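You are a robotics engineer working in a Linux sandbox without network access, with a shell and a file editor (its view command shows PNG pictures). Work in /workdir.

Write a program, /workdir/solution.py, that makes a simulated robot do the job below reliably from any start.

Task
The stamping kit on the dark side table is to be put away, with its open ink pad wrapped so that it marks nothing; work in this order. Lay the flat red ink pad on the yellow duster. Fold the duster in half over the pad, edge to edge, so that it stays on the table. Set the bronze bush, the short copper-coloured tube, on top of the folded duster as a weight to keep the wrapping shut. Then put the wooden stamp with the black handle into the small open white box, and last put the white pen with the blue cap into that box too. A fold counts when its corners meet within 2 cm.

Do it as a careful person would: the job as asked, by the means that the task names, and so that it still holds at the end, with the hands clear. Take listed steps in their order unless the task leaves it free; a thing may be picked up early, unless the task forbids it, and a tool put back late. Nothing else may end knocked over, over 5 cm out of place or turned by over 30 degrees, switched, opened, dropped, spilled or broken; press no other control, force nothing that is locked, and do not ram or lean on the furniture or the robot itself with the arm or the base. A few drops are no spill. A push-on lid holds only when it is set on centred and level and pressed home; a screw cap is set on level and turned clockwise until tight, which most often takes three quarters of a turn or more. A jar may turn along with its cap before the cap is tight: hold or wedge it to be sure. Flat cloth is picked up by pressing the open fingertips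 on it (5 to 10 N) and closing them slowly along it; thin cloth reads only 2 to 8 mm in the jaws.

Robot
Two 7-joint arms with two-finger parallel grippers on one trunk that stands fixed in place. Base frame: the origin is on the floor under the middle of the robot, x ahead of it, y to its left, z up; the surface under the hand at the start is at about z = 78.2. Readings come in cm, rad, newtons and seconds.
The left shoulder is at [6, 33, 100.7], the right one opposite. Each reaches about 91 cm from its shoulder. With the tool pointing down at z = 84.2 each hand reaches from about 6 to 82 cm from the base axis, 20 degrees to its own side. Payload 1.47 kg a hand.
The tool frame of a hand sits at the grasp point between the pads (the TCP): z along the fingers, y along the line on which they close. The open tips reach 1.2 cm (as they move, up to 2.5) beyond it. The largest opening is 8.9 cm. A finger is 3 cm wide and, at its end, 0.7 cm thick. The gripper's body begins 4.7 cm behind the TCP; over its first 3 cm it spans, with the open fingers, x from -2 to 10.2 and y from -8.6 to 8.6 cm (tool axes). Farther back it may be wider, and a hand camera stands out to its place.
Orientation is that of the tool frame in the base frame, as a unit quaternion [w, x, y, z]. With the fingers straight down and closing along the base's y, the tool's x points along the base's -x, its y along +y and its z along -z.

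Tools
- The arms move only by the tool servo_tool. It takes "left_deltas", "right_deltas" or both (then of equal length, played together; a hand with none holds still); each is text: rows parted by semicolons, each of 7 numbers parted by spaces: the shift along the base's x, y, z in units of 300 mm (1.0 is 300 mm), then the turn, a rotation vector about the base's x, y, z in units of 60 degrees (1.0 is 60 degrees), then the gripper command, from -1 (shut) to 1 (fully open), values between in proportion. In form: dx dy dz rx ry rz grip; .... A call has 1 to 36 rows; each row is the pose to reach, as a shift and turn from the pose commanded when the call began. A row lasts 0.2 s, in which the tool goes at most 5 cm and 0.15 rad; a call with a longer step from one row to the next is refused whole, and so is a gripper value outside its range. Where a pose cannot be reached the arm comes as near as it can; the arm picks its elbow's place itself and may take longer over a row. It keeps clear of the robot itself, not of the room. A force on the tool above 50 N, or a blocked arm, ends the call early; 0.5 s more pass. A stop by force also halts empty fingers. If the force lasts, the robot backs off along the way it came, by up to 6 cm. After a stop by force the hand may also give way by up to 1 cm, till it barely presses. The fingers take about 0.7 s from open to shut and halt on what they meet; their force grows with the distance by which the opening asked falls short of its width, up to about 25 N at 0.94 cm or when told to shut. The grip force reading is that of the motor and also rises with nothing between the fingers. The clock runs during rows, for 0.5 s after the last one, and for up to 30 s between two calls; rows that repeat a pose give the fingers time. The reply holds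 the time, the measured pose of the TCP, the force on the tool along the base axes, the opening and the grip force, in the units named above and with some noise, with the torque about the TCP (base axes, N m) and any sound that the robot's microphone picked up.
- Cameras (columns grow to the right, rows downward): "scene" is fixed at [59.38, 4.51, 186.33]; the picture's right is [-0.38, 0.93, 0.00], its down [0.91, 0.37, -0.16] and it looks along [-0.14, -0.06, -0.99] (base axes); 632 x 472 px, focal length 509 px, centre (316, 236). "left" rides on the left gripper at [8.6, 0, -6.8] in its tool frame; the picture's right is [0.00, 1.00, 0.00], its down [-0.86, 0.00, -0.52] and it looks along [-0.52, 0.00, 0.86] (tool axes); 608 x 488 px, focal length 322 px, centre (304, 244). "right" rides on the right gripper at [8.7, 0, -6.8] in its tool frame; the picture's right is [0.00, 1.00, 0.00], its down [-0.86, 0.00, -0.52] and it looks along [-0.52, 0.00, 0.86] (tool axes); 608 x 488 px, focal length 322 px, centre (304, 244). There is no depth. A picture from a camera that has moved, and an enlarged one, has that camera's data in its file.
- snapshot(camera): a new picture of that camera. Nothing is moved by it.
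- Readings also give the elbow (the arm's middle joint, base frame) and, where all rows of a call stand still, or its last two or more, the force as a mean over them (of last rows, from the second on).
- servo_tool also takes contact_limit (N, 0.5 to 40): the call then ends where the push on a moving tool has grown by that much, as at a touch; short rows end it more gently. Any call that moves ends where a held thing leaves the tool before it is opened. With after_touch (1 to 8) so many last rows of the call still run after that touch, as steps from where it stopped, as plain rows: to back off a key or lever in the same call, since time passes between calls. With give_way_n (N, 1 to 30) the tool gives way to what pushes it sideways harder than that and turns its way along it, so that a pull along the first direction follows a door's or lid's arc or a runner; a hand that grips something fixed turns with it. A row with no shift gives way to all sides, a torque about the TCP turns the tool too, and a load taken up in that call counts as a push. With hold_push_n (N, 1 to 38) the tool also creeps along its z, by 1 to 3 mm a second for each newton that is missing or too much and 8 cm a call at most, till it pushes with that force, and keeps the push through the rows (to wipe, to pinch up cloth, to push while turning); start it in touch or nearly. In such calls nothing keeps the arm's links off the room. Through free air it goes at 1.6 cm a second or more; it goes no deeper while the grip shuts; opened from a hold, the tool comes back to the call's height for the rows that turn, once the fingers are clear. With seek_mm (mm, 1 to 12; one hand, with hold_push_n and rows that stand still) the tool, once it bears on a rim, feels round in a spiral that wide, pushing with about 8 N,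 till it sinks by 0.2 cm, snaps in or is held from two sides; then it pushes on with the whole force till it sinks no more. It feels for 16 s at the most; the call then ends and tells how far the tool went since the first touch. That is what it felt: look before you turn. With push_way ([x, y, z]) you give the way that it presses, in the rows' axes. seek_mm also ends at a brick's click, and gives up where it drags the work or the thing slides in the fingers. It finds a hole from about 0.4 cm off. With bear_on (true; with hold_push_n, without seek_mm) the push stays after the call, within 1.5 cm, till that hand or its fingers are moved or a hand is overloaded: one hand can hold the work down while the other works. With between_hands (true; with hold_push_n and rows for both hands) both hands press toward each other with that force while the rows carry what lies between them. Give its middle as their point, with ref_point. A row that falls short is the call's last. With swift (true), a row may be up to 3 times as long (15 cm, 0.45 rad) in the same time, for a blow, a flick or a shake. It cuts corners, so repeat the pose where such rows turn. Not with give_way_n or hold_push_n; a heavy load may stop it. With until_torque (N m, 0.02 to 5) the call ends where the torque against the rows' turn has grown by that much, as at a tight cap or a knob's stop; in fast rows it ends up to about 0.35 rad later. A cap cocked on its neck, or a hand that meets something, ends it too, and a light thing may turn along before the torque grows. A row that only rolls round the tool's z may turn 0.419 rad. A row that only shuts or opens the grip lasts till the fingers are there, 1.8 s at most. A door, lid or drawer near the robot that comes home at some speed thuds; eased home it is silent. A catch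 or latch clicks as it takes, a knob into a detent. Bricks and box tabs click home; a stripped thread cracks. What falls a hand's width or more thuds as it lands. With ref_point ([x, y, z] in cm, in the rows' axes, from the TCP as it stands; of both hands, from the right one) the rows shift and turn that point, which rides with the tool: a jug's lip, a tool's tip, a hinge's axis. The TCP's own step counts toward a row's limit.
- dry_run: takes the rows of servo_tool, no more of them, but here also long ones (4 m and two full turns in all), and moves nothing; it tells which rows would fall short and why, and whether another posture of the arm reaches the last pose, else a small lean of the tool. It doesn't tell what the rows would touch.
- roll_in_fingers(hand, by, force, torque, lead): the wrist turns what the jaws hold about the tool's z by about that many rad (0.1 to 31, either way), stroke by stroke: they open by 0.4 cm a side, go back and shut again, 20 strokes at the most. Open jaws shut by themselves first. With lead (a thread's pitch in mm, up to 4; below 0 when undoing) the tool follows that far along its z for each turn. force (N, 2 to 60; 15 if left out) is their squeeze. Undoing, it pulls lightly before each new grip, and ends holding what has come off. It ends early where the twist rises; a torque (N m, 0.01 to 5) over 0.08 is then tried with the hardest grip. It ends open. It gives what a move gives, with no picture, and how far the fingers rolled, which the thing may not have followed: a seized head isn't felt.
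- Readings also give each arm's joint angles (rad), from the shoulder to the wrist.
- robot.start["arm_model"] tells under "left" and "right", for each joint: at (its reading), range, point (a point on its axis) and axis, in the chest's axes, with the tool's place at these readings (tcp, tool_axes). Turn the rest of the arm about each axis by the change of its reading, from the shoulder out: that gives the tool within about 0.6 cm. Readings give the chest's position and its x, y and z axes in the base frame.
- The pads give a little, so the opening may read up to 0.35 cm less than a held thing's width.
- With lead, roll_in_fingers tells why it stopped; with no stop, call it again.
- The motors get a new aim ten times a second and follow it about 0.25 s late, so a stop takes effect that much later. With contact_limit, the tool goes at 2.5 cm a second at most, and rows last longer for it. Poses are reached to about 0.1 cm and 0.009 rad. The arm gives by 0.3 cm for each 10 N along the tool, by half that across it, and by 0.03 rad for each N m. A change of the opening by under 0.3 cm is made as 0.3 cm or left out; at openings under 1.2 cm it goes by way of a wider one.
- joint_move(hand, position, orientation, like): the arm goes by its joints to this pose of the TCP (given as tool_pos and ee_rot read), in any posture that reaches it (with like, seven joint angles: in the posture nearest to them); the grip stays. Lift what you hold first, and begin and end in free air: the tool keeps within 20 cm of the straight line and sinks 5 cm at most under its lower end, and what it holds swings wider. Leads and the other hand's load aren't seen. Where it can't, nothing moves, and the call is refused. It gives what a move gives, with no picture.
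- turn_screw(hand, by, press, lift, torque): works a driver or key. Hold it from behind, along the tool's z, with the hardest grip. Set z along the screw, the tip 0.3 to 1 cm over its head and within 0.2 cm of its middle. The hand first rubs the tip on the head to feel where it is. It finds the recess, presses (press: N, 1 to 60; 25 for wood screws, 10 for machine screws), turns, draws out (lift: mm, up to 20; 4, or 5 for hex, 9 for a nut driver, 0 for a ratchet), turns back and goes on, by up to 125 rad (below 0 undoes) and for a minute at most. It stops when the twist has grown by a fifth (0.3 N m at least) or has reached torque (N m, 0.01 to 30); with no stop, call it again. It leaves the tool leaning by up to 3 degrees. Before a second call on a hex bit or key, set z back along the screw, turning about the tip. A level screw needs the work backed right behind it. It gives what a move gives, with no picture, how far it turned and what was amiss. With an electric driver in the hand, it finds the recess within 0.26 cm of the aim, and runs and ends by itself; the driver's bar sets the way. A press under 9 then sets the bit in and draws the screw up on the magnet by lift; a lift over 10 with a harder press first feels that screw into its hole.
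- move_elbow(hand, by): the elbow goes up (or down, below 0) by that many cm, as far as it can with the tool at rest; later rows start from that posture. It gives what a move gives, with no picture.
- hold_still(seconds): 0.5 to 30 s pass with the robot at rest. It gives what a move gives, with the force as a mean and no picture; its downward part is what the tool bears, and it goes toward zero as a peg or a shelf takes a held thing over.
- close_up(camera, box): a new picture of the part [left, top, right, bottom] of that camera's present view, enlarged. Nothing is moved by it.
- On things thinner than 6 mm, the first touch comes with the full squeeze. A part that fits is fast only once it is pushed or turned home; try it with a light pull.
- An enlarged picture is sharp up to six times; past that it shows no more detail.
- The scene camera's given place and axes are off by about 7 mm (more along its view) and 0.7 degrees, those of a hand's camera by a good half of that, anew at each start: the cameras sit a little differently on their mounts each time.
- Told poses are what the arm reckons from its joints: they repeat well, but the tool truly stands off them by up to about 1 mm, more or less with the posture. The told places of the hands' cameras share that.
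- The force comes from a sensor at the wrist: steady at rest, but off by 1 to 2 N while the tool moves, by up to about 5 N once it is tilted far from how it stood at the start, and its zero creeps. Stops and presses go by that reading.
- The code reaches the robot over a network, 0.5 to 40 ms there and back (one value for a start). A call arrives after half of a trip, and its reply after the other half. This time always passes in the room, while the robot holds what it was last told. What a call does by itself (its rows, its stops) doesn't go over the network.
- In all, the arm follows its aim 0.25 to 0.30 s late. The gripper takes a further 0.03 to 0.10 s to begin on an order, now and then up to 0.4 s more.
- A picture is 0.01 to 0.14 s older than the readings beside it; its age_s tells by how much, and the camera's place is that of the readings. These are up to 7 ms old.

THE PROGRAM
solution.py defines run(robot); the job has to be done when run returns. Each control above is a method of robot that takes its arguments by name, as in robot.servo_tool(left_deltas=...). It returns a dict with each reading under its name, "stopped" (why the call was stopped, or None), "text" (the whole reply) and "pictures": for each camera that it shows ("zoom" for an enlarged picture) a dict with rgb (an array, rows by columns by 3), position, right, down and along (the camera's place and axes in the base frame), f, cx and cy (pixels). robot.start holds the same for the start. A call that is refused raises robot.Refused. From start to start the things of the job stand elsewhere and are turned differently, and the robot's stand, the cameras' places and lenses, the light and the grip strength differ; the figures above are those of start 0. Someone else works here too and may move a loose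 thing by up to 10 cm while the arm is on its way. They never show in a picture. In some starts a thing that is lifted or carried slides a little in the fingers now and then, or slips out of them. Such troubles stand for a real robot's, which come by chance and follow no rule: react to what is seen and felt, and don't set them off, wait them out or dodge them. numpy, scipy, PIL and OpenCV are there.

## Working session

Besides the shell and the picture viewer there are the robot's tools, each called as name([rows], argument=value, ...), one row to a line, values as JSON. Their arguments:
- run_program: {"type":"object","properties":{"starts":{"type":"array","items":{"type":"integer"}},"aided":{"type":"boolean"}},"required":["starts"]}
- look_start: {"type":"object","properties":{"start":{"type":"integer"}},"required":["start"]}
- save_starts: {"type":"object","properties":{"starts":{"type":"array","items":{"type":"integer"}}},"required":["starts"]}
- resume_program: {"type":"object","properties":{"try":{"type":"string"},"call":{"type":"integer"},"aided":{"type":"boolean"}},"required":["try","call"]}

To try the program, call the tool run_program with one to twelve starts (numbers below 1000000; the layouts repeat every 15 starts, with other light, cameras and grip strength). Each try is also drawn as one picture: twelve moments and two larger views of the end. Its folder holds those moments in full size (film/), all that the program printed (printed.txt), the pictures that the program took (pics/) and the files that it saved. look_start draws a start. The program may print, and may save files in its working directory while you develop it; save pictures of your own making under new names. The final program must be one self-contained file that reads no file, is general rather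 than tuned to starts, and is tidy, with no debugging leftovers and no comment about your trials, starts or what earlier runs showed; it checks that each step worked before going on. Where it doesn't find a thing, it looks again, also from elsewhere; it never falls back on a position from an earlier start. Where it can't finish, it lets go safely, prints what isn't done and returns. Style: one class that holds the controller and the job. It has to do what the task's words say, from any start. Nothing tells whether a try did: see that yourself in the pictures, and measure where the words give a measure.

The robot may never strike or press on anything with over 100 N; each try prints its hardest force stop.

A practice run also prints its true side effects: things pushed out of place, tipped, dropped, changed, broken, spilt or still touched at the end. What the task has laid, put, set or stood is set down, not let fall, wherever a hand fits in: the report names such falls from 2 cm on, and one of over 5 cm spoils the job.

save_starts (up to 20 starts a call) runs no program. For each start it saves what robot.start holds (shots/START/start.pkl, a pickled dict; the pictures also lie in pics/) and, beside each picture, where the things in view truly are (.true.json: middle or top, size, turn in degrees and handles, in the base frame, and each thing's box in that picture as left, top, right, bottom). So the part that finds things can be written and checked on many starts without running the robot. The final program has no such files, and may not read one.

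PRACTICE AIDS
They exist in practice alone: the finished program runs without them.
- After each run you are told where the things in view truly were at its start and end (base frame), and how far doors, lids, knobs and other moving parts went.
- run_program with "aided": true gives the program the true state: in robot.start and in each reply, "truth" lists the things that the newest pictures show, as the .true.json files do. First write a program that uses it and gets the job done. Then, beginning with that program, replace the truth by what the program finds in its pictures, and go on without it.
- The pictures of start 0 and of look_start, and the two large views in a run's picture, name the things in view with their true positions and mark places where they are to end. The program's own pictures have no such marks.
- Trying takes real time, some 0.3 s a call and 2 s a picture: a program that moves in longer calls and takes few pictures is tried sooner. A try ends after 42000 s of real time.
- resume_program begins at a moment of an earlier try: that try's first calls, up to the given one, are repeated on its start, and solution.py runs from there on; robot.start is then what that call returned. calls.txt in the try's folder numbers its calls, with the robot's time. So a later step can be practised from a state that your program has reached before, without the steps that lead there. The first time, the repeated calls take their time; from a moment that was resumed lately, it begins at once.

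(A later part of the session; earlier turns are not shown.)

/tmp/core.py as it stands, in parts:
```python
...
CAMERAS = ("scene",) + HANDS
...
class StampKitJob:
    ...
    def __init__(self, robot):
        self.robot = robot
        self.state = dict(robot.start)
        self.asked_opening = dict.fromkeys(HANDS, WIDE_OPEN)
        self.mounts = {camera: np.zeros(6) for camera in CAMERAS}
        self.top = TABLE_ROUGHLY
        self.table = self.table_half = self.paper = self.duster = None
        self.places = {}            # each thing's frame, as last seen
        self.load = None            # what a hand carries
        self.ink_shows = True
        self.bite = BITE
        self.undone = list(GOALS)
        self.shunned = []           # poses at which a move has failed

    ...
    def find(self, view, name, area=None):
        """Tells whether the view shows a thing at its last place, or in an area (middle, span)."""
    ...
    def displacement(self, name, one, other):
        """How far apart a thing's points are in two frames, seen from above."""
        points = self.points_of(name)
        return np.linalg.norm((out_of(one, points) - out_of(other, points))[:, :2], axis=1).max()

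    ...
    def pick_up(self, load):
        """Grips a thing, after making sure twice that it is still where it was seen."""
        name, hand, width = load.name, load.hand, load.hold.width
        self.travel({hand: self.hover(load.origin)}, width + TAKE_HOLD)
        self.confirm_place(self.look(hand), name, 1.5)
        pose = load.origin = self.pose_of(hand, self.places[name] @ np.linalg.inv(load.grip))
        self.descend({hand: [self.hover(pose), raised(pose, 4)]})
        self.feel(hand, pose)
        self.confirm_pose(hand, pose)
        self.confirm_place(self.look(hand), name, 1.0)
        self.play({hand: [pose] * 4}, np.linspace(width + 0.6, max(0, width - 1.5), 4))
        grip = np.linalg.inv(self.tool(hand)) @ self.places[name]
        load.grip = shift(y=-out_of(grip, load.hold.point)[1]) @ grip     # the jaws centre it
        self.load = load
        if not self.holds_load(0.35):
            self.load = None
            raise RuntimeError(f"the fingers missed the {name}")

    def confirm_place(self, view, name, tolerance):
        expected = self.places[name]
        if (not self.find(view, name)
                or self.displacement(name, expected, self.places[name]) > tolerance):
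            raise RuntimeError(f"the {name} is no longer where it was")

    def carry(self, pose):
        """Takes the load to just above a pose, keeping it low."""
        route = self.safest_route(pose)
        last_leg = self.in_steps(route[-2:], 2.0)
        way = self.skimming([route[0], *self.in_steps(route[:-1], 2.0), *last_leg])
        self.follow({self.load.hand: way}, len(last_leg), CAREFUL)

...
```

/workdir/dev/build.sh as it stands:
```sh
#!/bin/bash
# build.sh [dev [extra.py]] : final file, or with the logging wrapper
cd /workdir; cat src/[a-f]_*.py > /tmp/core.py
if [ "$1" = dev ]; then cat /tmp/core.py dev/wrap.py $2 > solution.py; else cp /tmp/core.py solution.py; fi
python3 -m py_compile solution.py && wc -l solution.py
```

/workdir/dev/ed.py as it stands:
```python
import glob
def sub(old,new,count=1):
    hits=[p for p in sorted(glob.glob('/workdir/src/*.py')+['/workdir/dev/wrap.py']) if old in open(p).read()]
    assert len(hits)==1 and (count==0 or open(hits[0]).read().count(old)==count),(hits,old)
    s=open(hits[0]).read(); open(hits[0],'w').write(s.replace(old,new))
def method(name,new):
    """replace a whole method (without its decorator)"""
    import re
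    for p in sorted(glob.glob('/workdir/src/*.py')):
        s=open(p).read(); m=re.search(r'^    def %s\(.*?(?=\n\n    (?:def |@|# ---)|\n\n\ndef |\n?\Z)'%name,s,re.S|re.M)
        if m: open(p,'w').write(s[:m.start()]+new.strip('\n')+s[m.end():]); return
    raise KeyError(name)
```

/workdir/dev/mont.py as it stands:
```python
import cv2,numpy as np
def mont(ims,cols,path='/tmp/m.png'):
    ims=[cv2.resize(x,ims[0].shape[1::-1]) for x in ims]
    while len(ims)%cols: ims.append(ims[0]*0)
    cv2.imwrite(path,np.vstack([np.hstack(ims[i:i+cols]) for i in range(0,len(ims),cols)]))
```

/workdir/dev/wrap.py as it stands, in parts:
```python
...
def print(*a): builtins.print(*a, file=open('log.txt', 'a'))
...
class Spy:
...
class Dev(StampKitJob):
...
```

run_program(starts=[940077,964813,355439,757275,929326,680072,398493,700669,719255,204531,92557,672713])

```text
start 940077: the program ran to its end; ended at 308 s after 121 calls; force stops 0; side effects: none; picture: runs/034_start940077/film.png
truly, at the start (base frame, cm): red ink pad middle [42.0, 22.2, 78.9], turned -151.0 degrees; yellow duster middle [56.2, -0.3, 78.3], its own corners [[66.3, 12.1, 78.3], [44.6, 10.0, 78.3], [46.5, -11.9, 78.3], [68.2, -9.9, 78.3]], 100% lying open; side table top top [53.4, -0.4, 78.2], turned -173.0 degrees; bronze bush middle [36.7, -13.4, 79.7], turned 173.0 degrees; paid stamp middle [39.2, -32.6, 82.1], turned -172.0 degrees; small white box middle [71.4, -27.2, 81.7], turned -27.0 degrees; ballpoint pen middle [43.0, -15.3, 78.7], turned 106.0 degrees; picking list middle [61.4, 25.7, 78.2], its own corners [[49.5, 30.6, 78.3], [52.8, 16.2, 78.2], [73.2, 20.8, 78.2], [70.0, 35.2, 78.2]], 100% lying open
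truly, at the end (base frame, cm): red ink pad middle [51.3, -0.3, 79.0], turned 95.0 degrees; yellow duster middle [50.5, -0.9, 78.7], its own corners [[45.0, 9.6, 79.2], [45.0, 10.0, 78.3], [46.9, -11.8, 78.3], [47.4, -11.7, 79.2]], 50% lying open; side table top top [53.4, -0.4, 78.2], turned -173.0 degrees; bronze bush middle [51.3, -0.7, 81.2], turned 148.0 degrees; paid stamp middle [70.1, -22.3, 82.5], turned -116.0 degrees; small white box middle [71.5, -27.2, 81.7], turned -27.0 degrees; ballpoint pen middle [72.0, -27.7, 79.1], turned 35.0 degrees
truly, parts that move: microwave door turns from 0 (shut) to 100 (open) degrees: 0 at the start, 0 to 0 on the way, 0 at the end
The job is done.

start 964813: the program ran to its end; ended at 651 s after 218 calls; force stops 0; side effects: none; picture: runs/034_start964813/film.png
truly, at the start (base frame, cm): red ink pad middle [36.0, 23.8, 78.1], turned -164.0 degrees; yellow duster middle [56.0, -3.6, 77.5], its own corners [[66.3, 8.6, 77.5], [44.5, 6.9, 77.6], [46.2, -15.1, 77.5], [67.9, -13.4, 77.6]], 100% lying open; side table top top [53.2, -3.7, 77.5], turned -174.0 degrees; bronze bush middle [54.8, -32.8, 79.0], turned 44.0 degrees; paid stamp middle [37.4, -15.8, 81.4], turned -81.0 degrees; small white box middle [69.5, -28.0, 81.0], turned 131.0 degrees; ballpoint pen middle [32.5, -0.2, 77.9], turned -91.0 degrees
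truly, at the end (base frame, cm): red ink pad middle [49.4, -1.2, 78.2], turned -87.0 degrees; yellow duster middle [48.6, -1.3, 78.0], its own corners [[43.4, 9.4, 78.5], [43.2, 9.6, 77.6], [44.8, -12.3, 77.5], [45.4, -11.8, 78.4]], 50% lying open; side table top top [53.2, -3.7, 77.5], turned -174.0 degrees; bronze bush middle [49.1, -1.1, 80.4], turned -161.0 degrees; paid stamp middle [50.8, -10.2, 79.8], turned 100.0 degrees; small white box middle [69.5, -28.0, 81.0], turned 131.0 degrees; ballpoint pen middle [32.5, -0.2, 77.9], turned -91.0 degrees; office light switch middle [68.7, 51.2, 115.0], turned to 50.0 degrees (shut 0.0, open 50.0)
truly, parts that move: office light switch turns from 0 (shut) to 50 (open) degrees: 50 at the start, 50 to 50 on the way, 50 at the end; microwave door turns from 0 (shut) to 100 (open) degrees: 0 at the start, 0 to 0 on the way, 0 at the end
Trying to put the stamp into the box: stopped in row 17 (right hand): the held thing left the tool; the commanded pose is now the measured one
Trying to put the stamp into the box: the stamp is no longer where it was
Trying to put the stamp into the box: the stamp is no longer where it was
Trying to put the stamp into the box: the stamp is no longer where it was
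Trying to put the stamp into the box: the stamp is no longer where it was
Trying to put the stamp into the box: the stamp is no longer where it was
Trying to put the stamp into the box: the stamp is no longer where it was
Trying to put the stamp into the box: the stamp is no longer where it was
Trying to put the stamp into the box: the stamp is no longer where it was
Trying to put the stamp into the box: the stamp is no longer where it was
Not done: put the stamp into the box; put the pen into the box

start 355439: the program ran to its end; ended at 317 s after 131 calls; force stops 0; side effects: none; picture: runs/034_start355439/film.png
truly, at the start (base frame, cm): red ink pad middle [35.7, 20.0, 77.9], turned -120.0 degrees; yellow duster middle [60.6, -5.7, 77.4], its own corners [[71.0, 6.4, 77.4], [49.3, 4.9, 77.4], [50.6, -17.0, 77.4], [72.3, -15.6, 77.4]], 100% lying open; side table top top [57.8, -5.7, 77.3], turned -175.0 degrees; bronze bush middle [37.9, -15.8, 78.8], turned 105.0 degrees; paid stamp middle [45.4, -26.3, 81.2], turned -3.0 degrees; small white box middle [62.3, -34.6, 80.8], turned -9.0 degrees; ballpoint pen middle [43.4, 1.5, 77.7], turned -81.0 degrees; mini oven flex middle [83.6, -43.4, 108.5]; microwave flex middle [83.4, -41.1, 94.4]
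truly, at the end (base frame, cm): red ink pad middle [54.2, -4.2, 78.0], turned 94.0 degrees; yellow duster middle [53.3, -4.8, 77.8], its own corners [[48.1, 6.0, 78.3], [48.1, 6.2, 77.4], [49.3, -15.7, 77.4], [49.6, -15.4, 78.3]], 49% lying open; side table top top [57.8, -5.7, 77.3], turned -175.0 degrees; bronze bush middle [53.9, -4.5, 80.3], turned 79.0 degrees; paid stamp middle [61.4, -29.1, 81.6], turned -10.0 degrees; small white box middle [62.3, -34.5, 80.8], turned -9.0 degrees; ballpoint pen middle [63.3, -35.0, 78.1], turned -129.0 degrees
truly, parts that move: microwave door turns from 0 (shut) to 100 (open) degrees: 0 at the start, 0 to 0 on the way, 0 at the end
The job is done.

start 757275: the program ran to its end; ended at 289 s after 120 calls; force stops 0; side effects: none; picture: runs/034_start757275/film.png
truly, at the start (base frame, cm): red ink pad middle [41.1, 20.6, 78.6], turned -96.0 degrees; yellow duster middle [50.9, -5.2, 78.0], its own corners [[62.2, 6.0, 78.0], [40.4, 6.3, 78.1], [40.1, -15.7, 78.0], [61.9, -16.0, 78.1]], 100% lying open; side table top top [48.1, -5.0, 78.0], turned -179.0 degrees; bronze bush middle [29.1, -38.4, 79.5], turned -84.0 degrees; paid stamp middle [38.9, -37.4, 81.9], turned 82.0 degrees; small white box middle [53.4, -29.1, 81.5], turned 66.0 degrees; ballpoint pen middle [36.9, -8.8, 78.4], turned -99.0 degrees; picking list middle [58.8, 20.1, 78.0], its own corners [[47.5, 26.3, 78.0], [49.3, 11.6, 78.0], [70.1, 14.0, 78.0], [68.4, 28.7, 78.0]], 100% lying open
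truly, at the end (base frame, cm): red ink pad middle [45.9, -4.8, 78.7], turned 88.0 degrees; yellow duster middle [45.1, -5.1, 78.5], its own corners [[40.7, 6.1, 78.9], [40.9, 6.3, 78.1], [40.5, -15.7, 78.0], [40.4, -15.5, 79.0]], 50% lying open; side table top top [48.1, -5.0, 78.0], turned -179.0 degrees; bronze bush middle [45.6, -4.9, 80.9], turned -144.0 degrees; paid stamp middle [49.4, -25.4, 82.3], turned 67.0 degrees; small white box middle [53.4, -29.1, 81.5], turned 66.0 degrees; ballpoint pen middle [53.1, -29.9, 78.8], turned 5.0 degrees
truly, parts that move: microwave door turns from 0 (shut) to 100 (open) degrees: 0 at the start, 0 to 0 on the way, 0 at the end
The job is done.

start 929326: the program ran to its end; ended at 372 s after 173 calls; force stops 0; side effects: none; picture: runs/034_start929326/film.png
truly, at the start (base frame, cm): red ink pad middle [37.6, 21.0, 78.1], turned 6.0 degrees; yellow duster middle [59.8, -2.7, 77.5], its own corners [[70.7, 8.8, 77.5], [48.9, 8.4, 77.5], [49.3, -13.6, 77.5], [71.0, -13.2, 77.5]], 100% lying open; side table top top [57.0, -2.6, 77.4], turned -178.0 degrees; bronze bush middle [41.9, -29.4, 78.9], turned -113.0 degrees; paid stamp middle [37.6, -36.2, 81.3], turned -16.0 degrees; small white box middle [62.4, -26.8, 80.9], turned -29.0 degrees; ballpoint pen middle [36.7, -7.2, 77.9], turned 56.0 degrees; microwave door middle [45.9, -66.0, 99.8], turned to 0.0 degrees (shut 0.0, open 100.0)
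truly, at the end (base frame, cm): red ink pad middle [54.9, -2.5, 78.2], turned 91.0 degrees; yellow duster middle [54.0, -2.9, 77.9], its own corners [[49.0, 7.8, 78.4], [49.4, 8.4, 77.5], [49.6, -13.6, 77.5], [50.2, -13.4, 78.4]], 50% lying open; side table top top [57.0, -2.6, 77.4], turned -178.0 degrees; bronze bush middle [54.6, -2.8, 80.4], turned -165.0 degrees; paid stamp middle [66.6, -23.0, 81.7], turned -29.0 degrees; small white box middle [62.5, -26.8, 80.9], turned -29.0 degrees; ballpoint pen middle [60.6, -26.6, 78.3], turned 89.0 degrees
truly, parts that move: microwave door turns from 0 (shut) to 100 (open) degrees: 0 at the start, 0 to 0 on the way, 0 at the end
Trying to lay the pad on the duster: the pad is no longer where it was
Trying to lay the pad on the duster: stopped in row 5 (left hand): the held thing left the tool; the commanded pose is now the measured one
Trying to lay the pad on the duster: stopped in row 13 (left hand): the held thing left the tool; the commanded pose is now the measured one
Trying to lay the pad on the duster: stopped in row 12 (left hand): the held thing left the tool; the commanded pose is now the measured one
Trying to put the pen into the box: stopped in row 23 (right hand): the held thing left the tool; the commanded pose is now the measured one
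The job is done.

start 680072: the program ran to its end; ended at 330 s after 131 calls; force stops 0; side effects: none; picture: runs/034_start680072/film.png
truly, at the start (base frame, cm): red ink pad middle [39.0, 12.7, 79.3], turned -99.0 degrees; yellow duster middle [54.1, -12.8, 78.8], its own corners [[66.6, -2.9, 78.8], [44.9, -0.2, 78.8], [42.1, -22.0, 78.8], [63.8, -24.7, 78.8]], 100% lying open; side table top top [51.3, -12.3, 78.7], turned 174.0 degrees; bronze bush middle [31.7, -28.4, 80.2], turned 166.0 degrees; paid stamp middle [43.3, -41.9, 82.6], turned -74.0 degrees; small white box middle [63.0, -39.7, 82.2], turned 100.0 degrees; ballpoint pen middle [31.3, -2.9, 79.1], turned 72.0 degrees; picking list middle [64.7, 11.5, 78.7], its own corners [[54.2, 18.8, 78.7], [54.3, 4.0, 78.7], [75.3, 4.2, 78.7], [75.2, 19.0, 78.7]], 100% lying open; mini oven flex middle [69.7, -54.1, 109.9]; microwave flex middle [69.9, -51.8, 95.8]
truly, at the end (base frame, cm): red ink pad middle [47.8, -11.7, 79.4], turned 83.0 degrees; yellow duster middle [46.8, -11.8, 79.2], its own corners [[43.9, -0.2, 79.7], [43.9, -0.1, 78.8], [41.0, -21.8, 78.8], [41.1, -21.5, 79.8]], 49% lying open; side table top top [51.3, -12.3, 78.7], turned 174.0 degrees; bronze bush middle [47.4, -12.0, 81.7], turned 128.0 degrees; paid stamp middle [58.8, -37.2, 83.0], turned -169.0 degrees; small white box middle [63.0, -39.7, 82.2], turned 100.0 degrees; ballpoint pen middle [63.1, -40.6, 79.5], turned 39.0 degrees
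truly, parts that move: microwave door turns from 0 (shut) to 100 (open) degrees: 0 at the start, 0 to 0 on the way, 0 at the end
The job is done.

start 398493: the program ran to its end; ended at 361 s after 160 calls; force stops 0; side effects: none; picture: runs/034_start398493/film.png
truly, at the start (base frame, cm): red ink pad middle [36.8, 25.0, 78.4], turned -169.0 degrees; yellow duster middle [61.5, -5.1, 77.8], its own corners [[71.7, 7.1, 77.8], [50.0, 5.4, 77.9], [51.6, -16.6, 77.8], [73.3, -14.8, 77.9]], 100% lying open; side table top top [58.7, -5.2, 77.8], turned -174.0 degrees; bronze bush middle [47.2, -29.6, 79.2], turned -77.0 degrees; paid stamp middle [40.7, -17.3, 81.6], turned -124.0 degrees; small white box middle [67.4, -26.5, 81.2], turned 59.0 degrees; ballpoint pen middle [36.8, 4.3, 78.2], turned -169.0 degrees
truly, at the end (base frame, cm): red ink pad middle [54.9, -4.0, 78.5], turned -86.0 degrees; yellow duster middle [54.1, -4.2, 78.3], its own corners [[48.7, 6.5, 78.8], [48.8, 6.7, 77.9], [50.3, -15.2, 77.8], [50.6, -14.9, 78.8]], 49% lying open; side table top top [58.7, -5.2, 77.8], turned -174.0 degrees; bronze bush middle [54.7, -4.1, 80.7], turned 49.0 degrees; paid stamp middle [64.0, -22.2, 82.0], turned 58.0 degrees; small white box middle [67.4, -26.5, 81.2], turned 59.0 degrees; ballpoint pen middle [67.1, -27.3, 78.6], turned 178.0 degrees
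truly, parts that move: microwave door turns from 0 (shut) to 100 (open) degrees: 0 at the start, 0 to 0 on the way, 0 at the end
Trying to lay the pad on the duster: stopped in row 12 (left hand): the held thing left the tool; the commanded pose is now the measured one
Trying to put the pen into the box: stopped in row 15 (right hand): the held thing left the tool; the commanded pose is now the measured one
The job is done.

start 700669: the program ran to its end; ended at 322 s after 130 calls; force stops 0; side effects: none; picture: runs/034_start700669/film.png
truly, at the start (base frame, cm): red ink pad middle [36.2, 32.0, 78.3], turned 24.0 degrees; yellow duster middle [60.3, 5.4, 77.8], its own corners [[70.5, 17.7, 77.8], [48.7, 15.8, 77.8], [50.6, -6.2, 77.8], [72.3, -4.3, 77.8]], 100% lying open; side table top top [57.5, 5.3, 77.7], turned -174.0 degrees; bronze bush middle [54.0, -28.5, 79.2], turned 27.0 degrees; paid stamp middle [61.7, -23.9, 81.6], turned 63.0 degrees; small white box middle [73.7, -11.9, 81.2], turned 88.0 degrees; ballpoint pen middle [44.8, 24.4, 78.1], turned 11.0 degrees; picking list middle [65.7, 31.3, 77.7], its own corners [[53.8, 36.3, 77.7], [57.0, 21.9, 77.7], [77.5, 26.4, 77.7], [74.3, 40.8, 77.7]], 100% lying open
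truly, at the end (base frame, cm): red ink pad middle [49.3, 6.0, 78.4], turned 95.0 degrees; yellow duster middle [48.5, 5.8, 78.2], its own corners [[42.8, 16.4, 78.6], [43.2, 16.7, 77.8], [45.0, -5.2, 77.8], [44.9, -5.0, 78.7]], 49% lying open; side table top top [57.5, 5.3, 77.7], turned -174.0 degrees; bronze bush middle [49.0, 5.9, 80.7], turned -59.0 degrees; paid stamp middle [69.8, -15.1, 82.0], turned 175.0 degrees; small white box middle [73.7, -11.9, 81.2], turned 88.0 degrees; ballpoint pen middle [73.6, -12.6, 78.5], turned 159.0 degrees
truly, parts that move: microwave door turns from 0 (shut) to 100 (open) degrees: 0 at the start, 0 to 0 on the way, 0 at the end
The job is done.

start 719255: the program ran to its end; ended at 375 s after 150 calls; force stops 0; side effects: none; picture: runs/034_start719255/film.png
truly, at the start (base frame, cm): red ink pad middle [46.1, 16.7, 78.7], turned 7.0 degrees; yellow duster middle [57.1, -7.3, 78.1], its own corners [[68.4, 4.0, 78.1], [46.6, 4.1, 78.1], [46.3, -17.9, 78.1], [68.1, -18.1, 78.1]], 100% lying open; side table top top [54.3, -7.1, 78.0], turned -179.0 degrees; bronze bush middle [42.4, -40.3, 79.5], turned -120.0 degrees; paid stamp middle [39.2, -28.6, 81.9], turned -136.0 degrees; small white box middle [62.4, -38.8, 81.5], turned -49.0 degrees; ballpoint pen middle [34.7, -10.2, 78.5], turned 64.0 degrees; mini oven flex middle [77.3, -46.6, 109.2]
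truly, at the end (base frame, cm): red ink pad middle [50.7, -6.8, 78.8], turned -91.0 degrees; yellow duster middle [49.8, -7.2, 78.5], its own corners [[45.5, 4.0, 79.0], [45.5, 4.1, 78.1], [45.1, -17.8, 78.1], [45.3, -17.5, 79.1]], 50% lying open; side table top top [54.3, -7.1, 78.0], turned -179.0 degrees; bronze bush middle [50.4, -7.4, 81.0], turned 179.0 degrees; paid stamp middle [57.2, -38.8, 82.3], turned 41.0 degrees; small white box middle [62.4, -38.8, 81.5], turned -49.0 degrees; ballpoint pen middle [62.7, -39.2, 78.9], turned 71.0 degrees
truly, parts that move: microwave door turns from 0 (shut) to 100 (open) degrees: 0 at the start, 0 to 0 on the way, 0 at the end
Trying to lay the pad on the duster: the pad is no longer where it was
Trying to put the pen into the box: stopped in row 12 (right hand): the held thing left the tool; the commanded pose is now the measured one
The job is done.

start 204531: the program ran to its end; ended at 306 s after 129 calls; force stops 0; side effects: none; picture: runs/034_start204531/film.png
truly, at the start (base frame, cm): red ink pad middle [37.9, 25.4, 77.7], turned -16.0 degrees; yellow duster middle [60.7, -5.9, 77.1], its own corners [[71.4, 5.8, 77.1], [49.6, 5.0, 77.1], [50.3, -17.0, 77.1], [72.1, -16.2, 77.1]], 100% lying open; side table top top [57.9, -5.9, 77.0], turned -177.0 degrees; bronze bush middle [38.0, -21.7, 78.5], turned 84.0 degrees; paid stamp middle [43.4, -29.6, 80.9], turned 89.0 degrees; small white box middle [59.1, -36.6, 80.5], turned 152.0 degrees; ballpoint pen middle [41.1, -13.7, 77.5], turned -26.0 degrees
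truly, at the end (base frame, cm): red ink pad middle [54.2, -2.8, 77.8], turned -87.0 degrees; yellow duster middle [53.2, -3.3, 77.6], its own corners [[48.2, 7.6, 78.0], [48.5, 7.9, 77.1], [49.1, -14.0, 77.1], [49.3, -13.8, 78.0]], 49% lying open; side table top top [57.9, -5.9, 77.0], turned -177.0 degrees; bronze bush middle [53.8, -3.4, 80.0], turned -65.0 degrees; paid stamp middle [60.1, -30.9, 81.3], turned 153.0 degrees; small white box middle [59.2, -36.6, 80.5], turned 152.0 degrees; ballpoint pen middle [59.9, -37.1, 77.9], turned 36.0 degrees
truly, parts that move: microwave door turns from 0 (shut) to 100 (open) degrees: 0 at the start, 0 to 0 on the way, 0 at the end
The job is done.

start 92557: the program ran to its end; ended at 276 s after 119 calls; force stops 0; side effects: none; picture: runs/034_start92557/film.png
truly, at the start (base frame, cm): red ink pad middle [33.6, 13.5, 78.1], turned -34.0 degrees; yellow duster middle [56.2, -3.4, 77.6], its own corners [[66.8, 8.5, 77.6], [45.0, 7.5, 77.6], [45.9, -14.5, 77.6], [67.7, -13.5, 77.6]], 100% lying open; side table top top [53.3, -3.3, 77.5], turned -176.0 degrees; bronze bush middle [37.6, -23.0, 79.0], turned 47.0 degrees; paid stamp middle [44.7, -37.4, 81.4], turned -170.0 degrees; small white box middle [67.4, -28.1, 81.0], turned 35.0 degrees; ballpoint pen middle [34.0, -13.6, 77.9], turned 27.0 degrees; mini oven flex middle [78.4, -41.5, 108.7]; microwave flex middle [78.2, -39.2, 94.6]
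truly, at the end (base frame, cm): red ink pad middle [51.3, -3.2, 78.2], turned -90.0 degrees; yellow duster middle [50.4, -3.6, 78.0], its own corners [[45.6, 7.3, 78.5], [45.5, 7.5, 77.6], [46.3, -14.4, 77.6], [46.5, -14.0, 78.4]], 50% lying open; side table top top [53.3, -3.3, 77.5], turned -176.0 degrees; bronze bush middle [51.1, -3.6, 80.5], turned 17.0 degrees; paid stamp middle [65.6, -22.6, 81.8], turned -147.0 degrees; small white box middle [67.4, -28.1, 81.0], turned 35.0 degrees; ballpoint pen middle [66.9, -28.6, 78.3], turned 155.0 degrees
truly, parts that move: microwave door turns from 0 (shut) to 100 (open) degrees: 0 at the start, 0 to 0 on the way, 0 at the end
The job is done.

start 672713: the program ran to its end; ended at 305 s after 121 calls; force stops 0; side effects: none; picture: runs/034_start672713/film.png
truly, at the start (base frame, cm): red ink pad middle [31.2, 19.6, 78.9], turned 176.0 degrees; yellow duster middle [54.8, -6.2, 78.3], its own corners [[66.3, 4.8, 78.3], [44.5, 5.5, 78.4], [43.7, -16.5, 78.3], [65.5, -17.2, 78.4]], 100% lying open; side table top top [52.0, -5.9, 78.2], turned 180.0 degrees; bronze bush middle [38.7, -0.4, 79.7], turned 86.0 degrees; paid stamp middle [52.5, -22.7, 82.1], turned -2.0 degrees; small white box middle [51.3, -38.5, 81.7], turned -49.0 degrees; ballpoint pen middle [46.2, 15.3, 78.7], turned 123.0 degrees; picking list middle [63.2, 19.0, 78.3], its own corners [[52.0, 25.3, 78.3], [53.4, 10.6, 78.3], [74.3, 12.6, 78.3], [72.9, 27.4, 78.3]], 100% lying open; office light switch middle [73.4, 46.9, 115.8], turned to 50.0 degrees (shut 0.0, open 50.0)
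truly, at the end (base frame, cm): red ink pad middle [49.7, -5.7, 79.0], turned -93.0 degrees; yellow duster middle [48.9, -6.0, 78.8], its own corners [[45.0, 5.3, 79.2], [45.0, 5.5, 78.4], [44.0, -16.4, 78.3], [44.1, -16.1, 79.2]], 49% lying open; side table top top [52.0, -5.9, 78.2], turned 180.0 degrees; bronze bush middle [49.6, -6.0, 81.2], turned -68.0 degrees; paid stamp middle [54.1, -33.5, 82.5], turned 130.0 degrees; small white box middle [51.3, -38.5, 81.7], turned -49.0 degrees; ballpoint pen middle [51.7, -38.8, 79.1], turned 14.0 degrees
truly, parts that move: office light switch turns from 0 (shut) to 50 (open) degrees: 50 at the start, 50 to 50 on the way, 50 at the end; microwave door turns from 0 (shut) to 100 (open) degrees: 0 at the start, 0 to 0 on the way, 0 at the end
The job is done.
```

View /workdir/runs/034_start964813/film.png

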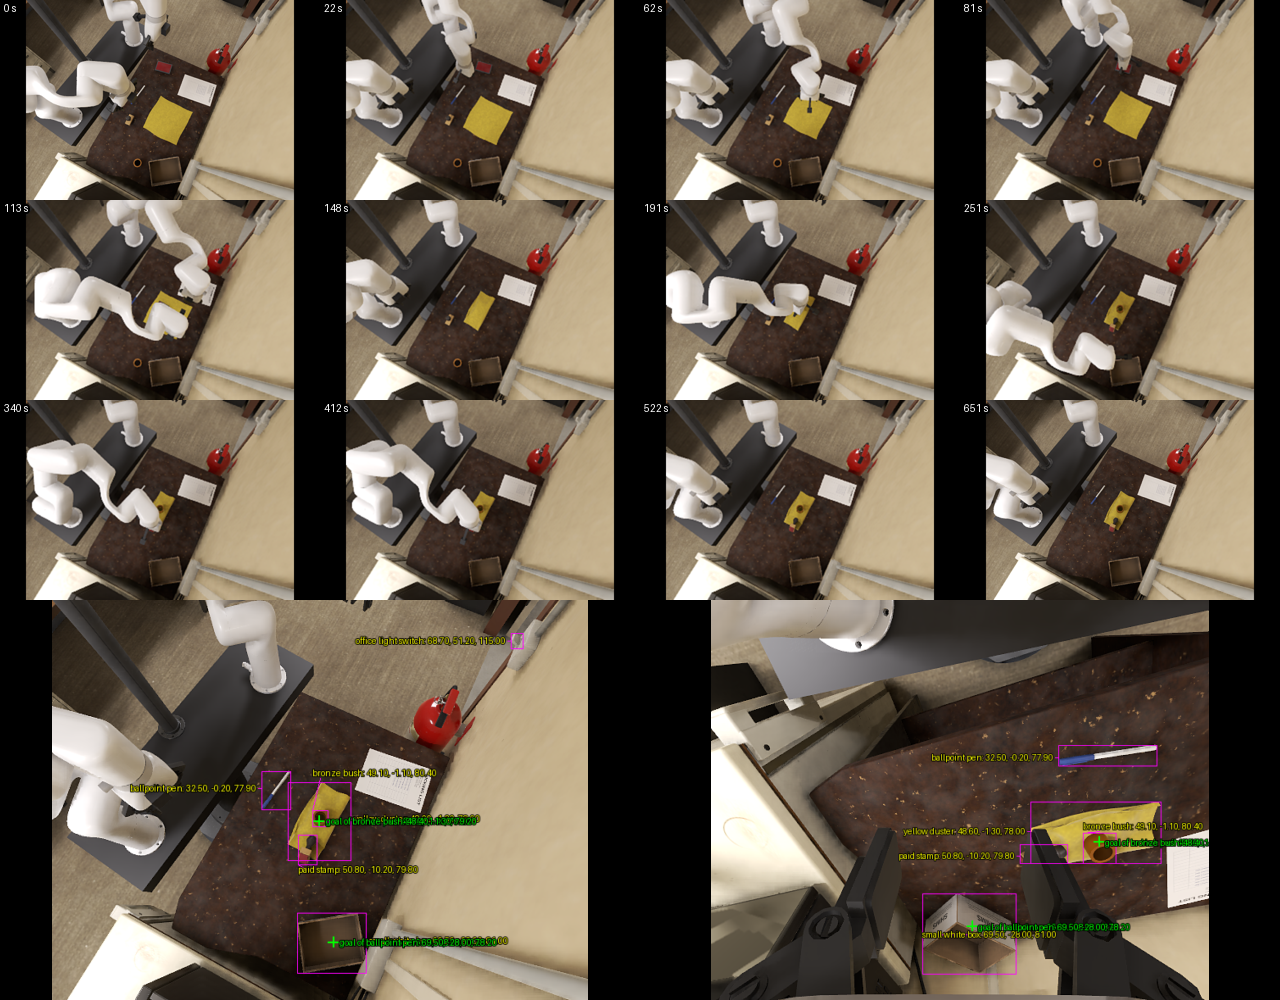

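```bash
cd /workdir/runs/034_start964813 && ls pics | grep png | paste -sd' ' && cut -c1-110 calls.txt | sed -n 88,135p
```

```text
000_left.png 000_right.png 000_scene.png 002_left.png 003_right.png 006_left.png 007_right.png 009_scene.png 019_zoom.png 034_zoom.png 038_left.png 042_left.png 044_zoom.png 048_zoom.png 058_zoom.png 062_left.png 063_right.png 071_left.png 072_right.png 085_zoom.png 090_right.png 094_right.png 096_zoom.png 101_zoom.png 112_zoom.png 116_right.png 120_right.png 122_zoom.png 127_zoom.png 132_right.png 135_right.png 142_zoom.png 147_right.png 150_right.png 157_zoom.png 162_right.png 165_right.png 172_zoom.png 177_right.png 180_right.png 187_zoom.png 191_right.png 195_right.png 201_zoom.png 206_right.png 209_right.png 216_zoom.png 220_right.png 223_right.png 230_zoom.png 235_right.png 238_right.png 244_zoom.png 249_right.png 252_right.png 258_zoom.png
88 205.0 s servo_tool
89 205.0 s close_up
90 219.2 s servo_tool
91 220.2 s servo_tool
92 220.2 s snapshot
93 228.4 s servo_tool
94 231.1 s servo_tool
95 231.1 s snapshot
96 239.4 s servo_tool
97 239.5 s close_up
98 251.1 s servo_tool
99 256.3 s servo_tool
100 257.2 s servo_tool
101 257.2 s close_up
102 279.4 s servo_tool
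103 280.7 s servo_tool
104 281.6 s servo_tool
105 281.6 s snapshot
106 284.7 s servo_tool
107 287.6 s servo_tool
108 287.6 s snapshot
109 294.9 s servo_tool
110 296.5 s servo_tool
111 304.2 s servo_tool
112 305.6 s servo_tool
113 306.5 s servo_tool
114 306.5 s close_up
115 322.2 s servo_tool
116 323.5 s servo_tool
117 324.4 s servo_tool
118 324.5 s snapshot
119 327.5 s servo_tool
120 330.5 s servo_tool
121 330.5 s snapshot
122 338.0 s servo_tool
123 339.6 s servo_tool
124 347.3 s servo_tool
125 348.6 s servo_tool
126 349.6 s servo_tool
127 349.6 s close_up
128 365.6 s servo_tool
129 366.9 s servo_tool
130 367.8 s servo_tool
131 367.8 s snapshot
132 370.9 s servo_tool
133 373.9 s servo_tool
134 373.9 s snapshot
135 381.8 s servo_tool
```

```bash
cd /workdir/runs/034_start964813 && python3 -c "
from PIL import Image
n=['122_zoom','127_zoom','132_right','135_right']
I=[Image.open(f'pics/{a}.png') for a in n]; print([i.size for i in I])
W=Image.new('RGB',(1270,980))
for k,i in enumerate(I): W.paste(i,(635*(k%2),490*(k//2)))
W.save('/tmp/m.png')"; cat /workdir/dev/resume.py; cat /workdir/dev/tdrop.py
```

```text
[(632, 472), (632, 472), (608, 488), (608, 488)]
# resume.py RUN N > extra.py : job state at (or before) picture call N, for resume_program
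from rec import *
import base64,zlib
R=list(recs(sys.argv[1])); d=[r for r in R if r['n']<=int(sys.argv[2])][-1]
sc=next(r for r in R if r['cam']=='scene'); p=dict(sc['pic']); p['rgb']=np.zeros_like(cv2.imdecode(p['rgb'],1))
job={k:v for k,v in d['job'].items() if k not in ('load',)}
print(f'''
import base64, zlib
def run(robot):
    job, pic = pickle.loads(zlib.decompress(base64.b64decode({base64.b64encode(zlib.compress(pickle.dumps((job,p))))!r})))
    spy = Spy(robot); spy.start = dict(robot.start, pictures=dict(scene=pic)); J = spy.job = Dev(spy)
    st = J.state; vars(J).update(job); J.state.update(st)
    try: (globals().get('script') or Dev.run)(J)
    except Exception: print(traceback.format_exc())
''')
from rec import *
import core
for run,n in (('013_start3',149),('013_start6',138),('013_start11',None),('013_start8',None)):
    R=[d for d in recs(run) if d['job']['load'] and d['job']['load'].name=='pen']; d=R[-1]
    J,v=load(d); L=J.load; B=J.places['box']; S=np.linalg.inv(B)@J.places['stamp']
    print(run,'box in table',into(J.table,B[:3,3]),np.degrees(heading(B[:3,0])-heading(J.table[:3,0])),'stamp',S[:2,3],np.degrees(heading(S[:3,0])),'hold',L.hold.point, 'grip',L.grip[:3,3])
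    obs=J.skyline(J.others('pen')); best={}
    for pen,T in J.pen_targets():
        drop=round(out_of(T,[0,0,.45])[2]-J.top-.85,1); P=J.pose_of(L.hand,T@np.linalg.inv(L.grip))
        c=J.cost(L.hand,P,2.2,obs,8.8)
        if pen+c<best.get(drop,(np.inf,))[0]:
            F=J.frame_of(P); bl=J.hand_blocks(2.2); TB=np.linalg.inv(B)@T
            best[drop]=(pen+c,pen,J.strain(L.hand,P),J.clearance(F,bl,J.skyline(['box'])),J.clearance(F,bl,J.skyline(['stamp'])),TB[1,3],np.degrees(heading(TB[:3,0])))
    for k in best: print('  ',k,np.array(best[k]))
```

View /tmp/m.png

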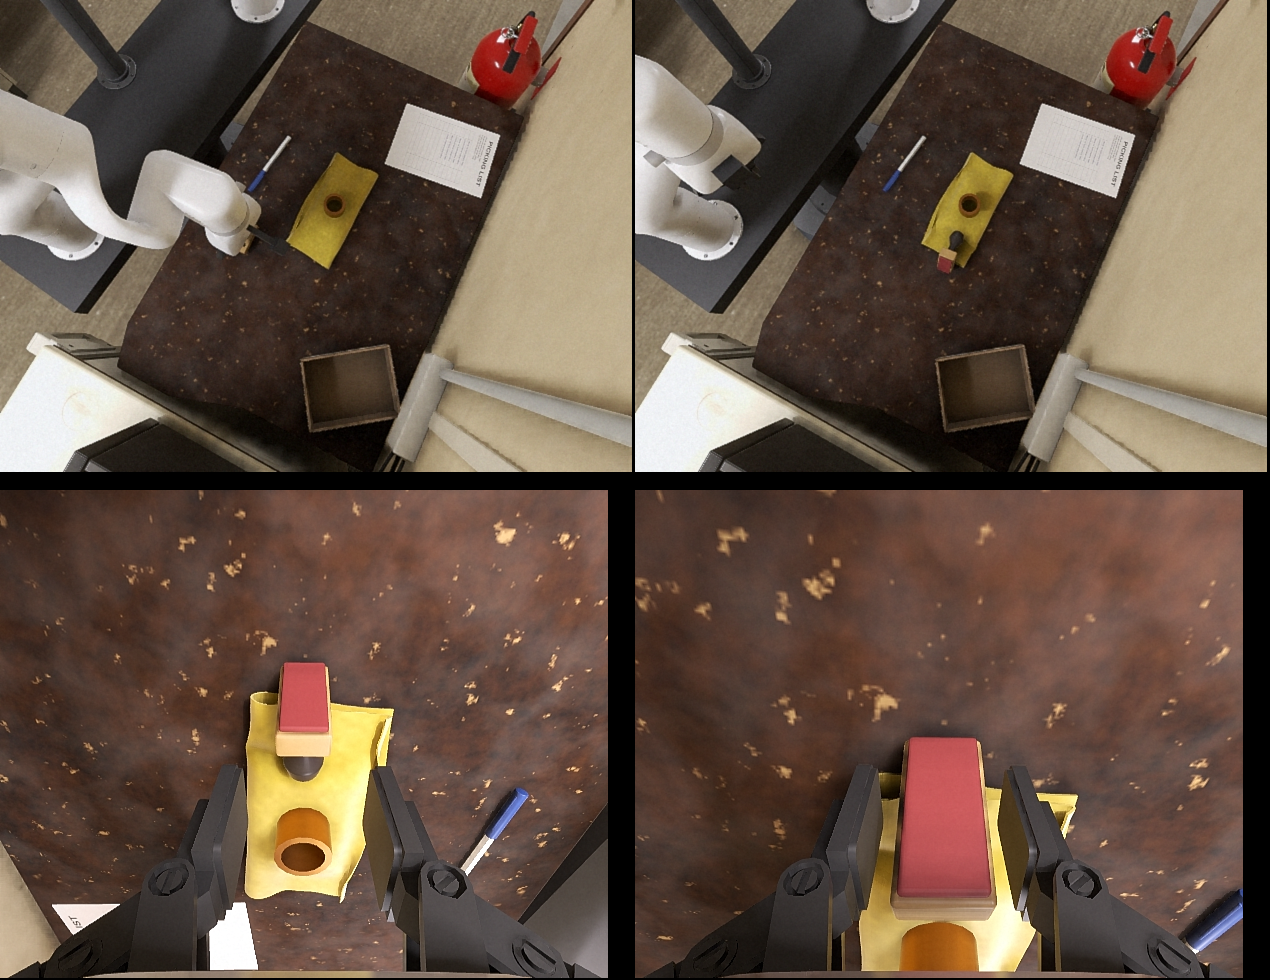

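```bash
cd /workdir && grep -l DROP dev/* runs/*/solution.py | head; cat dev/rec.py; cat dev/tsee.py; cat runs/034_start964813/pics/135_right.json; echo; f=$(grep -l DROP runs/*/solution.py | tail -1); grep -n -B12 -A14 DROP $f
```

```text
dev/sum.sh
import sys,pickle,glob; sys.path[:0]=['/workdir/dev','/tmp']
from core import *
from mont import mont
np.set_printoptions(precision=2,suppress=True,linewidth=200)
N={'pad':'red ink pad','bush':'bronze bush','stamp':'paid stamp','pen':'ballpoint pen','box':'small white box'}
def recs(pat):
    for f in sorted(glob.glob(f'/workdir/runs/{pat}/data.pkl')):
        fh=open(f,'rb')
        while True:
            try: d=pickle.load(fh)
            except EOFError: break
            d['run']=f.split('/')[-2]; yield d
def load(d):
    J=StampKitJob(SimpleNamespace(start={})); vars(J).update(d['job']); J.places=dict(J.places); p=dict(d['pic']); p['rgb']=cv2.imdecode(p['rgb'],1)
    return J,J.prepare(J.view_of(d['cam'],p))
def crop(J,v,c,half,size=300,gamma=.7):
    px=J.pixels(v,np.array(c,float)); k=v.focal/np.linalg.norm(v.eye-c)*half; h=size/2
    M=np.array([[h/k,0,h-px[0]*h/k],[0,h/k,h-px[1]*h/k]])
    return (255*(cv2.warpAffine(v.rgb[...,::-1].copy(),M,(size,size))/255.)**gamma).astype(np.uint8)
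def true_frame(d,n):
    t=d['truth'][N[n]]; return shift(*t['centre'][:2],t['foot_top_z'][0])@turn(z=np.radians(t['yaw']+(90 if n=='box' else 0)))
def draw(J,v,im,n,F,col):
    for P,_ in THINGS[n].parts: cv2.polylines(im,[cv2.convexHull(J.pixels(v,out_of(F,P)).round().astype(np.int32))],True,col,1)
def one(run,n): return next(d for d in recs(run) if d['n']==n)
from data import *
import time, numpy as np, itertools
src=open('src/a_head.py').read()+open('src/c_see.py').read()+'''
    def opening(s,h): return s.state[h+'_grip_width']
    def tool(s,h):
        w,x,y,z=s.state[h+'_ee_rot']; return shift(*s.state[h+'_tool_pos'])@turn(*Rotation.from_quat([x,y,z,w]).as_rotvec())
    @staticmethod
    def corners(blocks): return np.array([list(product(*b)) for b in blocks])
    def hand_blocks(s,w):
        tip=np.interp(w,[0,3,5,7,8.9],[2.45,2.45,2.23,1.83,1.2]); j=w/2
        return np.array([[(-1.6,1.6),(j,j+.7),(tip-2.2,tip)],[(-1.6,1.6),(j,j+1.3),(tip-4.8,tip-2.2)],[(-1.8,1.8),(j,j+2.4),(tip-6,tip-4.8)],[(-2,2),(j,j+3.6),(tip-7.3,tip-6)]])
'''
exec(src)
N={'pad':'red ink pad','bush':'bronze bush','stamp':'paid stamp','pen':'ballpoint pen','box':'small white box'}
def job(d):
    J=StampKitJob(); J.mounts={c:np.zeros(6) for c in CAMERAS}; J.places={}; J.state=d['st']; t=d['truth']['side table top']; J.top=t['top'][2]
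    J.table=shift(*t['top'])@turn(z=np.radians(t['yaw']+180))@shift(-3,-1); J.table_half=np.array([27,41.]); return J
def err(n,F,T):
    t=T[N[n]]; a=(np.degrees(heading(F[:3,0]))-t['yaw']+(90 if n=='box' else 0)+90)%180-90
    return np.linalg.norm(F[:2,3]-t['centre'][:2]), 0 if n=='bush' else a
if __name__=='__main__':
  np.set_printoptions(precision=2,suppress=True,linewidth=200)
  if sys.argv[1]=='scene':
    R={n:[] for n in N}; TB=[]; t=time.time()
    for d in start_pics():
        if d['cam']!='scene': continue
        J=job(d); T0=J.table; v=J.prepare(J.view_of('scene',d['pic'])); J.measure_table(v); D=np.linalg.inv(T0)@J.table
        TB.append([*(D[:2,3]+[-3,-1]-J.table_half),*(D[:2,3]+[-3,-1]+J.table_half),np.degrees(heading(D[:3,0]))])
        for n in N:
            sc,F=J.search(v,n,J.table[:3,3],J.table_half+3); e=err(n,F,d['truth']); R[n].append([sc,e[0],abs(e[1])])
            if e[0]>2.5 or abs(e[1])>8 or sc<.5 or F[2,2]<.9: print(d['s'],n,round(sc,2),np.round(e,1),F[2,2].round())
    print(time.time()-t); print(np.percentile(TB,[0,50,100],axis=0))
    for n in N: print(n,*np.percentile(R[n],[0,10,50,100],axis=0).T)
  else:
    C={}
    for d in run_pics():
        J=job(d); s=d['s']
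        if s not in C:
            D=pickle.load(open(f'runs/007_start{s}/data.pkl','rb')); sh=[(x['cam'],x['pic']) for x in D if x['tag'] in('start','cal1','cal2')]; Z=J.top
            J.calibrate(sh,3.6); J.calibrate(sh,1.0,Z); C[s]=J.mounts; print('\n',s,end=' ')
        J.mounts=C[s]
        if d['tag']=='park': ns=list(N)
        elif d['tag'].startswith('over'): ns=[n for n in N if N[n]==d['tag'][5:]]
        else: continue
        v=J.prepare(J.view_of(d['cam'],d['pic']))
        for n in ns:
            sc,F=J.search(v,n,np.array(d['truth'][N[n]]['centre'])+[5,5,0],13); e=err(n,F,d['truth']); print(f"{d['cam'][0]}:{n} {sc:.2f} {e[0]:.2f} {e[1]:.0f}{'T' if F[2,2]<.9 else ''} |",end=' ')
{"position": [52.91, -21.04, 88.45], "right": [-0.9842, -0.1767, -0.0002], "down": [-0.1512, 0.8413, 0.519], "along": [-0.0916, 0.5108, -0.8548], "f": 322.5, "cx": 304.0, "cy": 244.0, "age_s": 0.041}
```

```bash
cd /workdir && python3 - <<'E'
import sys; sys.path.insert(0,'dev')
from ed import *
method('confirm_place','''
    def confirm_place(self, view, name, tolerance):
        """Doubts a place that a view doesn't bear out, unless it has been found there anew."""
        expected, doubted = self.places[name], self.doubted.get(name)
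        if (self.find(view, name)
                and self.displacement(name, expected, self.places[name]) < tolerance):
            return
        if doubted is None or self.displacement(name, expected, doubted) > tolerance:
            self.doubted[name] = expected
            raise RuntimeError(f"the {name} is no longer where it was")
        self.places[name] = expected
''')
sub('''        self.load = None            # what a hand carries
''','''        self.doubted = {}           # and the one at which a hand last failed to see it
        self.load = None            # what a hand carries
''')
E
cat > dev/x_fresh.py <<'E'

def run(robot):
    spy = Spy(robot); J = spy.job = Dev(spy)
    spy.start = dict(robot.start, pictures={c: robot.snapshot(camera=c)['pictures'][c] for c in CAMERAS})
    try: J.run()
    except Exception: print(traceback.format_exc())
E
dev/build.sh dev dev/x_fresh.py
```

```text
1427 solution.py
```

resume_program(try="034_start964813", call=100, aided=true)

```text
start 964813: the program ran to its end; ended at 285 s after 18 calls; force stops 0; side effects: none; picture: runs/035_start964813/film.png
truly, at the start (base frame, cm): red ink pad middle [36.0, 23.8, 78.1], turned -164.0 degrees; yellow duster middle [56.0, -3.6, 77.5], its own corners [[66.3, 8.6, 77.5], [44.5, 6.9, 77.6], [46.2, -15.1, 77.5], [67.9, -13.4, 77.6]], 100% lying open; side table top top [53.2, -3.7, 77.5], turned -174.0 degrees; bronze bush middle [54.8, -32.8, 79.0], turned 44.0 degrees; paid stamp middle [37.4, -15.8, 81.4], turned -81.0 degrees; small white box middle [69.5, -28.0, 81.0], turned 131.0 degrees; ballpoint pen middle [32.5, -0.2, 77.9], turned -91.0 degrees
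truly, at the end (base frame, cm): yellow duster middle [48.6, -1.3, 78.0], its own corners [[43.4, 9.4, 78.5], [43.2, 9.6, 77.6], [44.8, -12.3, 77.5], [45.4, -11.8, 78.4]], 50% lying open; side table top top [53.2, -3.7, 77.5], turned -174.0 degrees; bronze bush middle [49.1, -1.1, 80.4], turned -161.0 degrees; paid stamp middle [50.8, -10.2, 79.8], turned 100.0 degrees; small white box middle [69.5, -28.0, 81.0], turned 131.0 degrees; ballpoint pen middle [32.5, -0.2, 77.9], turned -91.0 degrees; office light switch middle [68.7, 51.2, 115.0], turned to 50.0 degrees (shut 0.0, open 50.0)
truly, parts that move: office light switch turns from 0 (shut) to 50 (open) degrees: 50 at the start, 50 to 50 on the way, 50 at the end; microwave door turns from 0 (shut) to 100 (open) degrees: 0 at the start, 0 to 0 on the way, 0 at the end
```

```bash
cd /workdir && grep -v '^      \.' runs/035_*/log.txt | tail -22
```

```text
TOP err 0.05 [-29.26 -40.77] [23.83 39.48]
  duster [48.92 -0.97] depths [9.61 9.52] widths [21.67 22.15]
  CLOTH seen L [ 0.2 -0.2  0.9] R [0.6 0.5 0.9] gap 0.94 1.19 top 1.5
    search 15 scene box 0.69 err [-0.03 -0.03  0.05] 0 tilt 0
    search 15 scene bush 0.61 err [-0.03 -0.01  0.25] 0 tilt 0
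    search 15 scene stamp 0.54 err [-0.05 -0.19  0.21] 0 tilt 108 TIPPED
    search 15 scene pen 0.86 err [-0.05 -0.03  0.13] 0 tilt 0
Traceback (most recent call last):
  File "solution.py", line 1426, in run
    try: J.run()
         ~~~~~^^
  File "solution.py", line 1337, in run
    self.survey()
    ~~~~~~~~~~~^^
  File "solution.py", line 745, in survey
    ink = out_of(self.places["pad"], self.grid([0, 0, THINGS["pad"].level], [4.4, 2.9], 0.2))
                 ~~~~~~~~~~~^^^^^^^
KeyError: 'pad'
```

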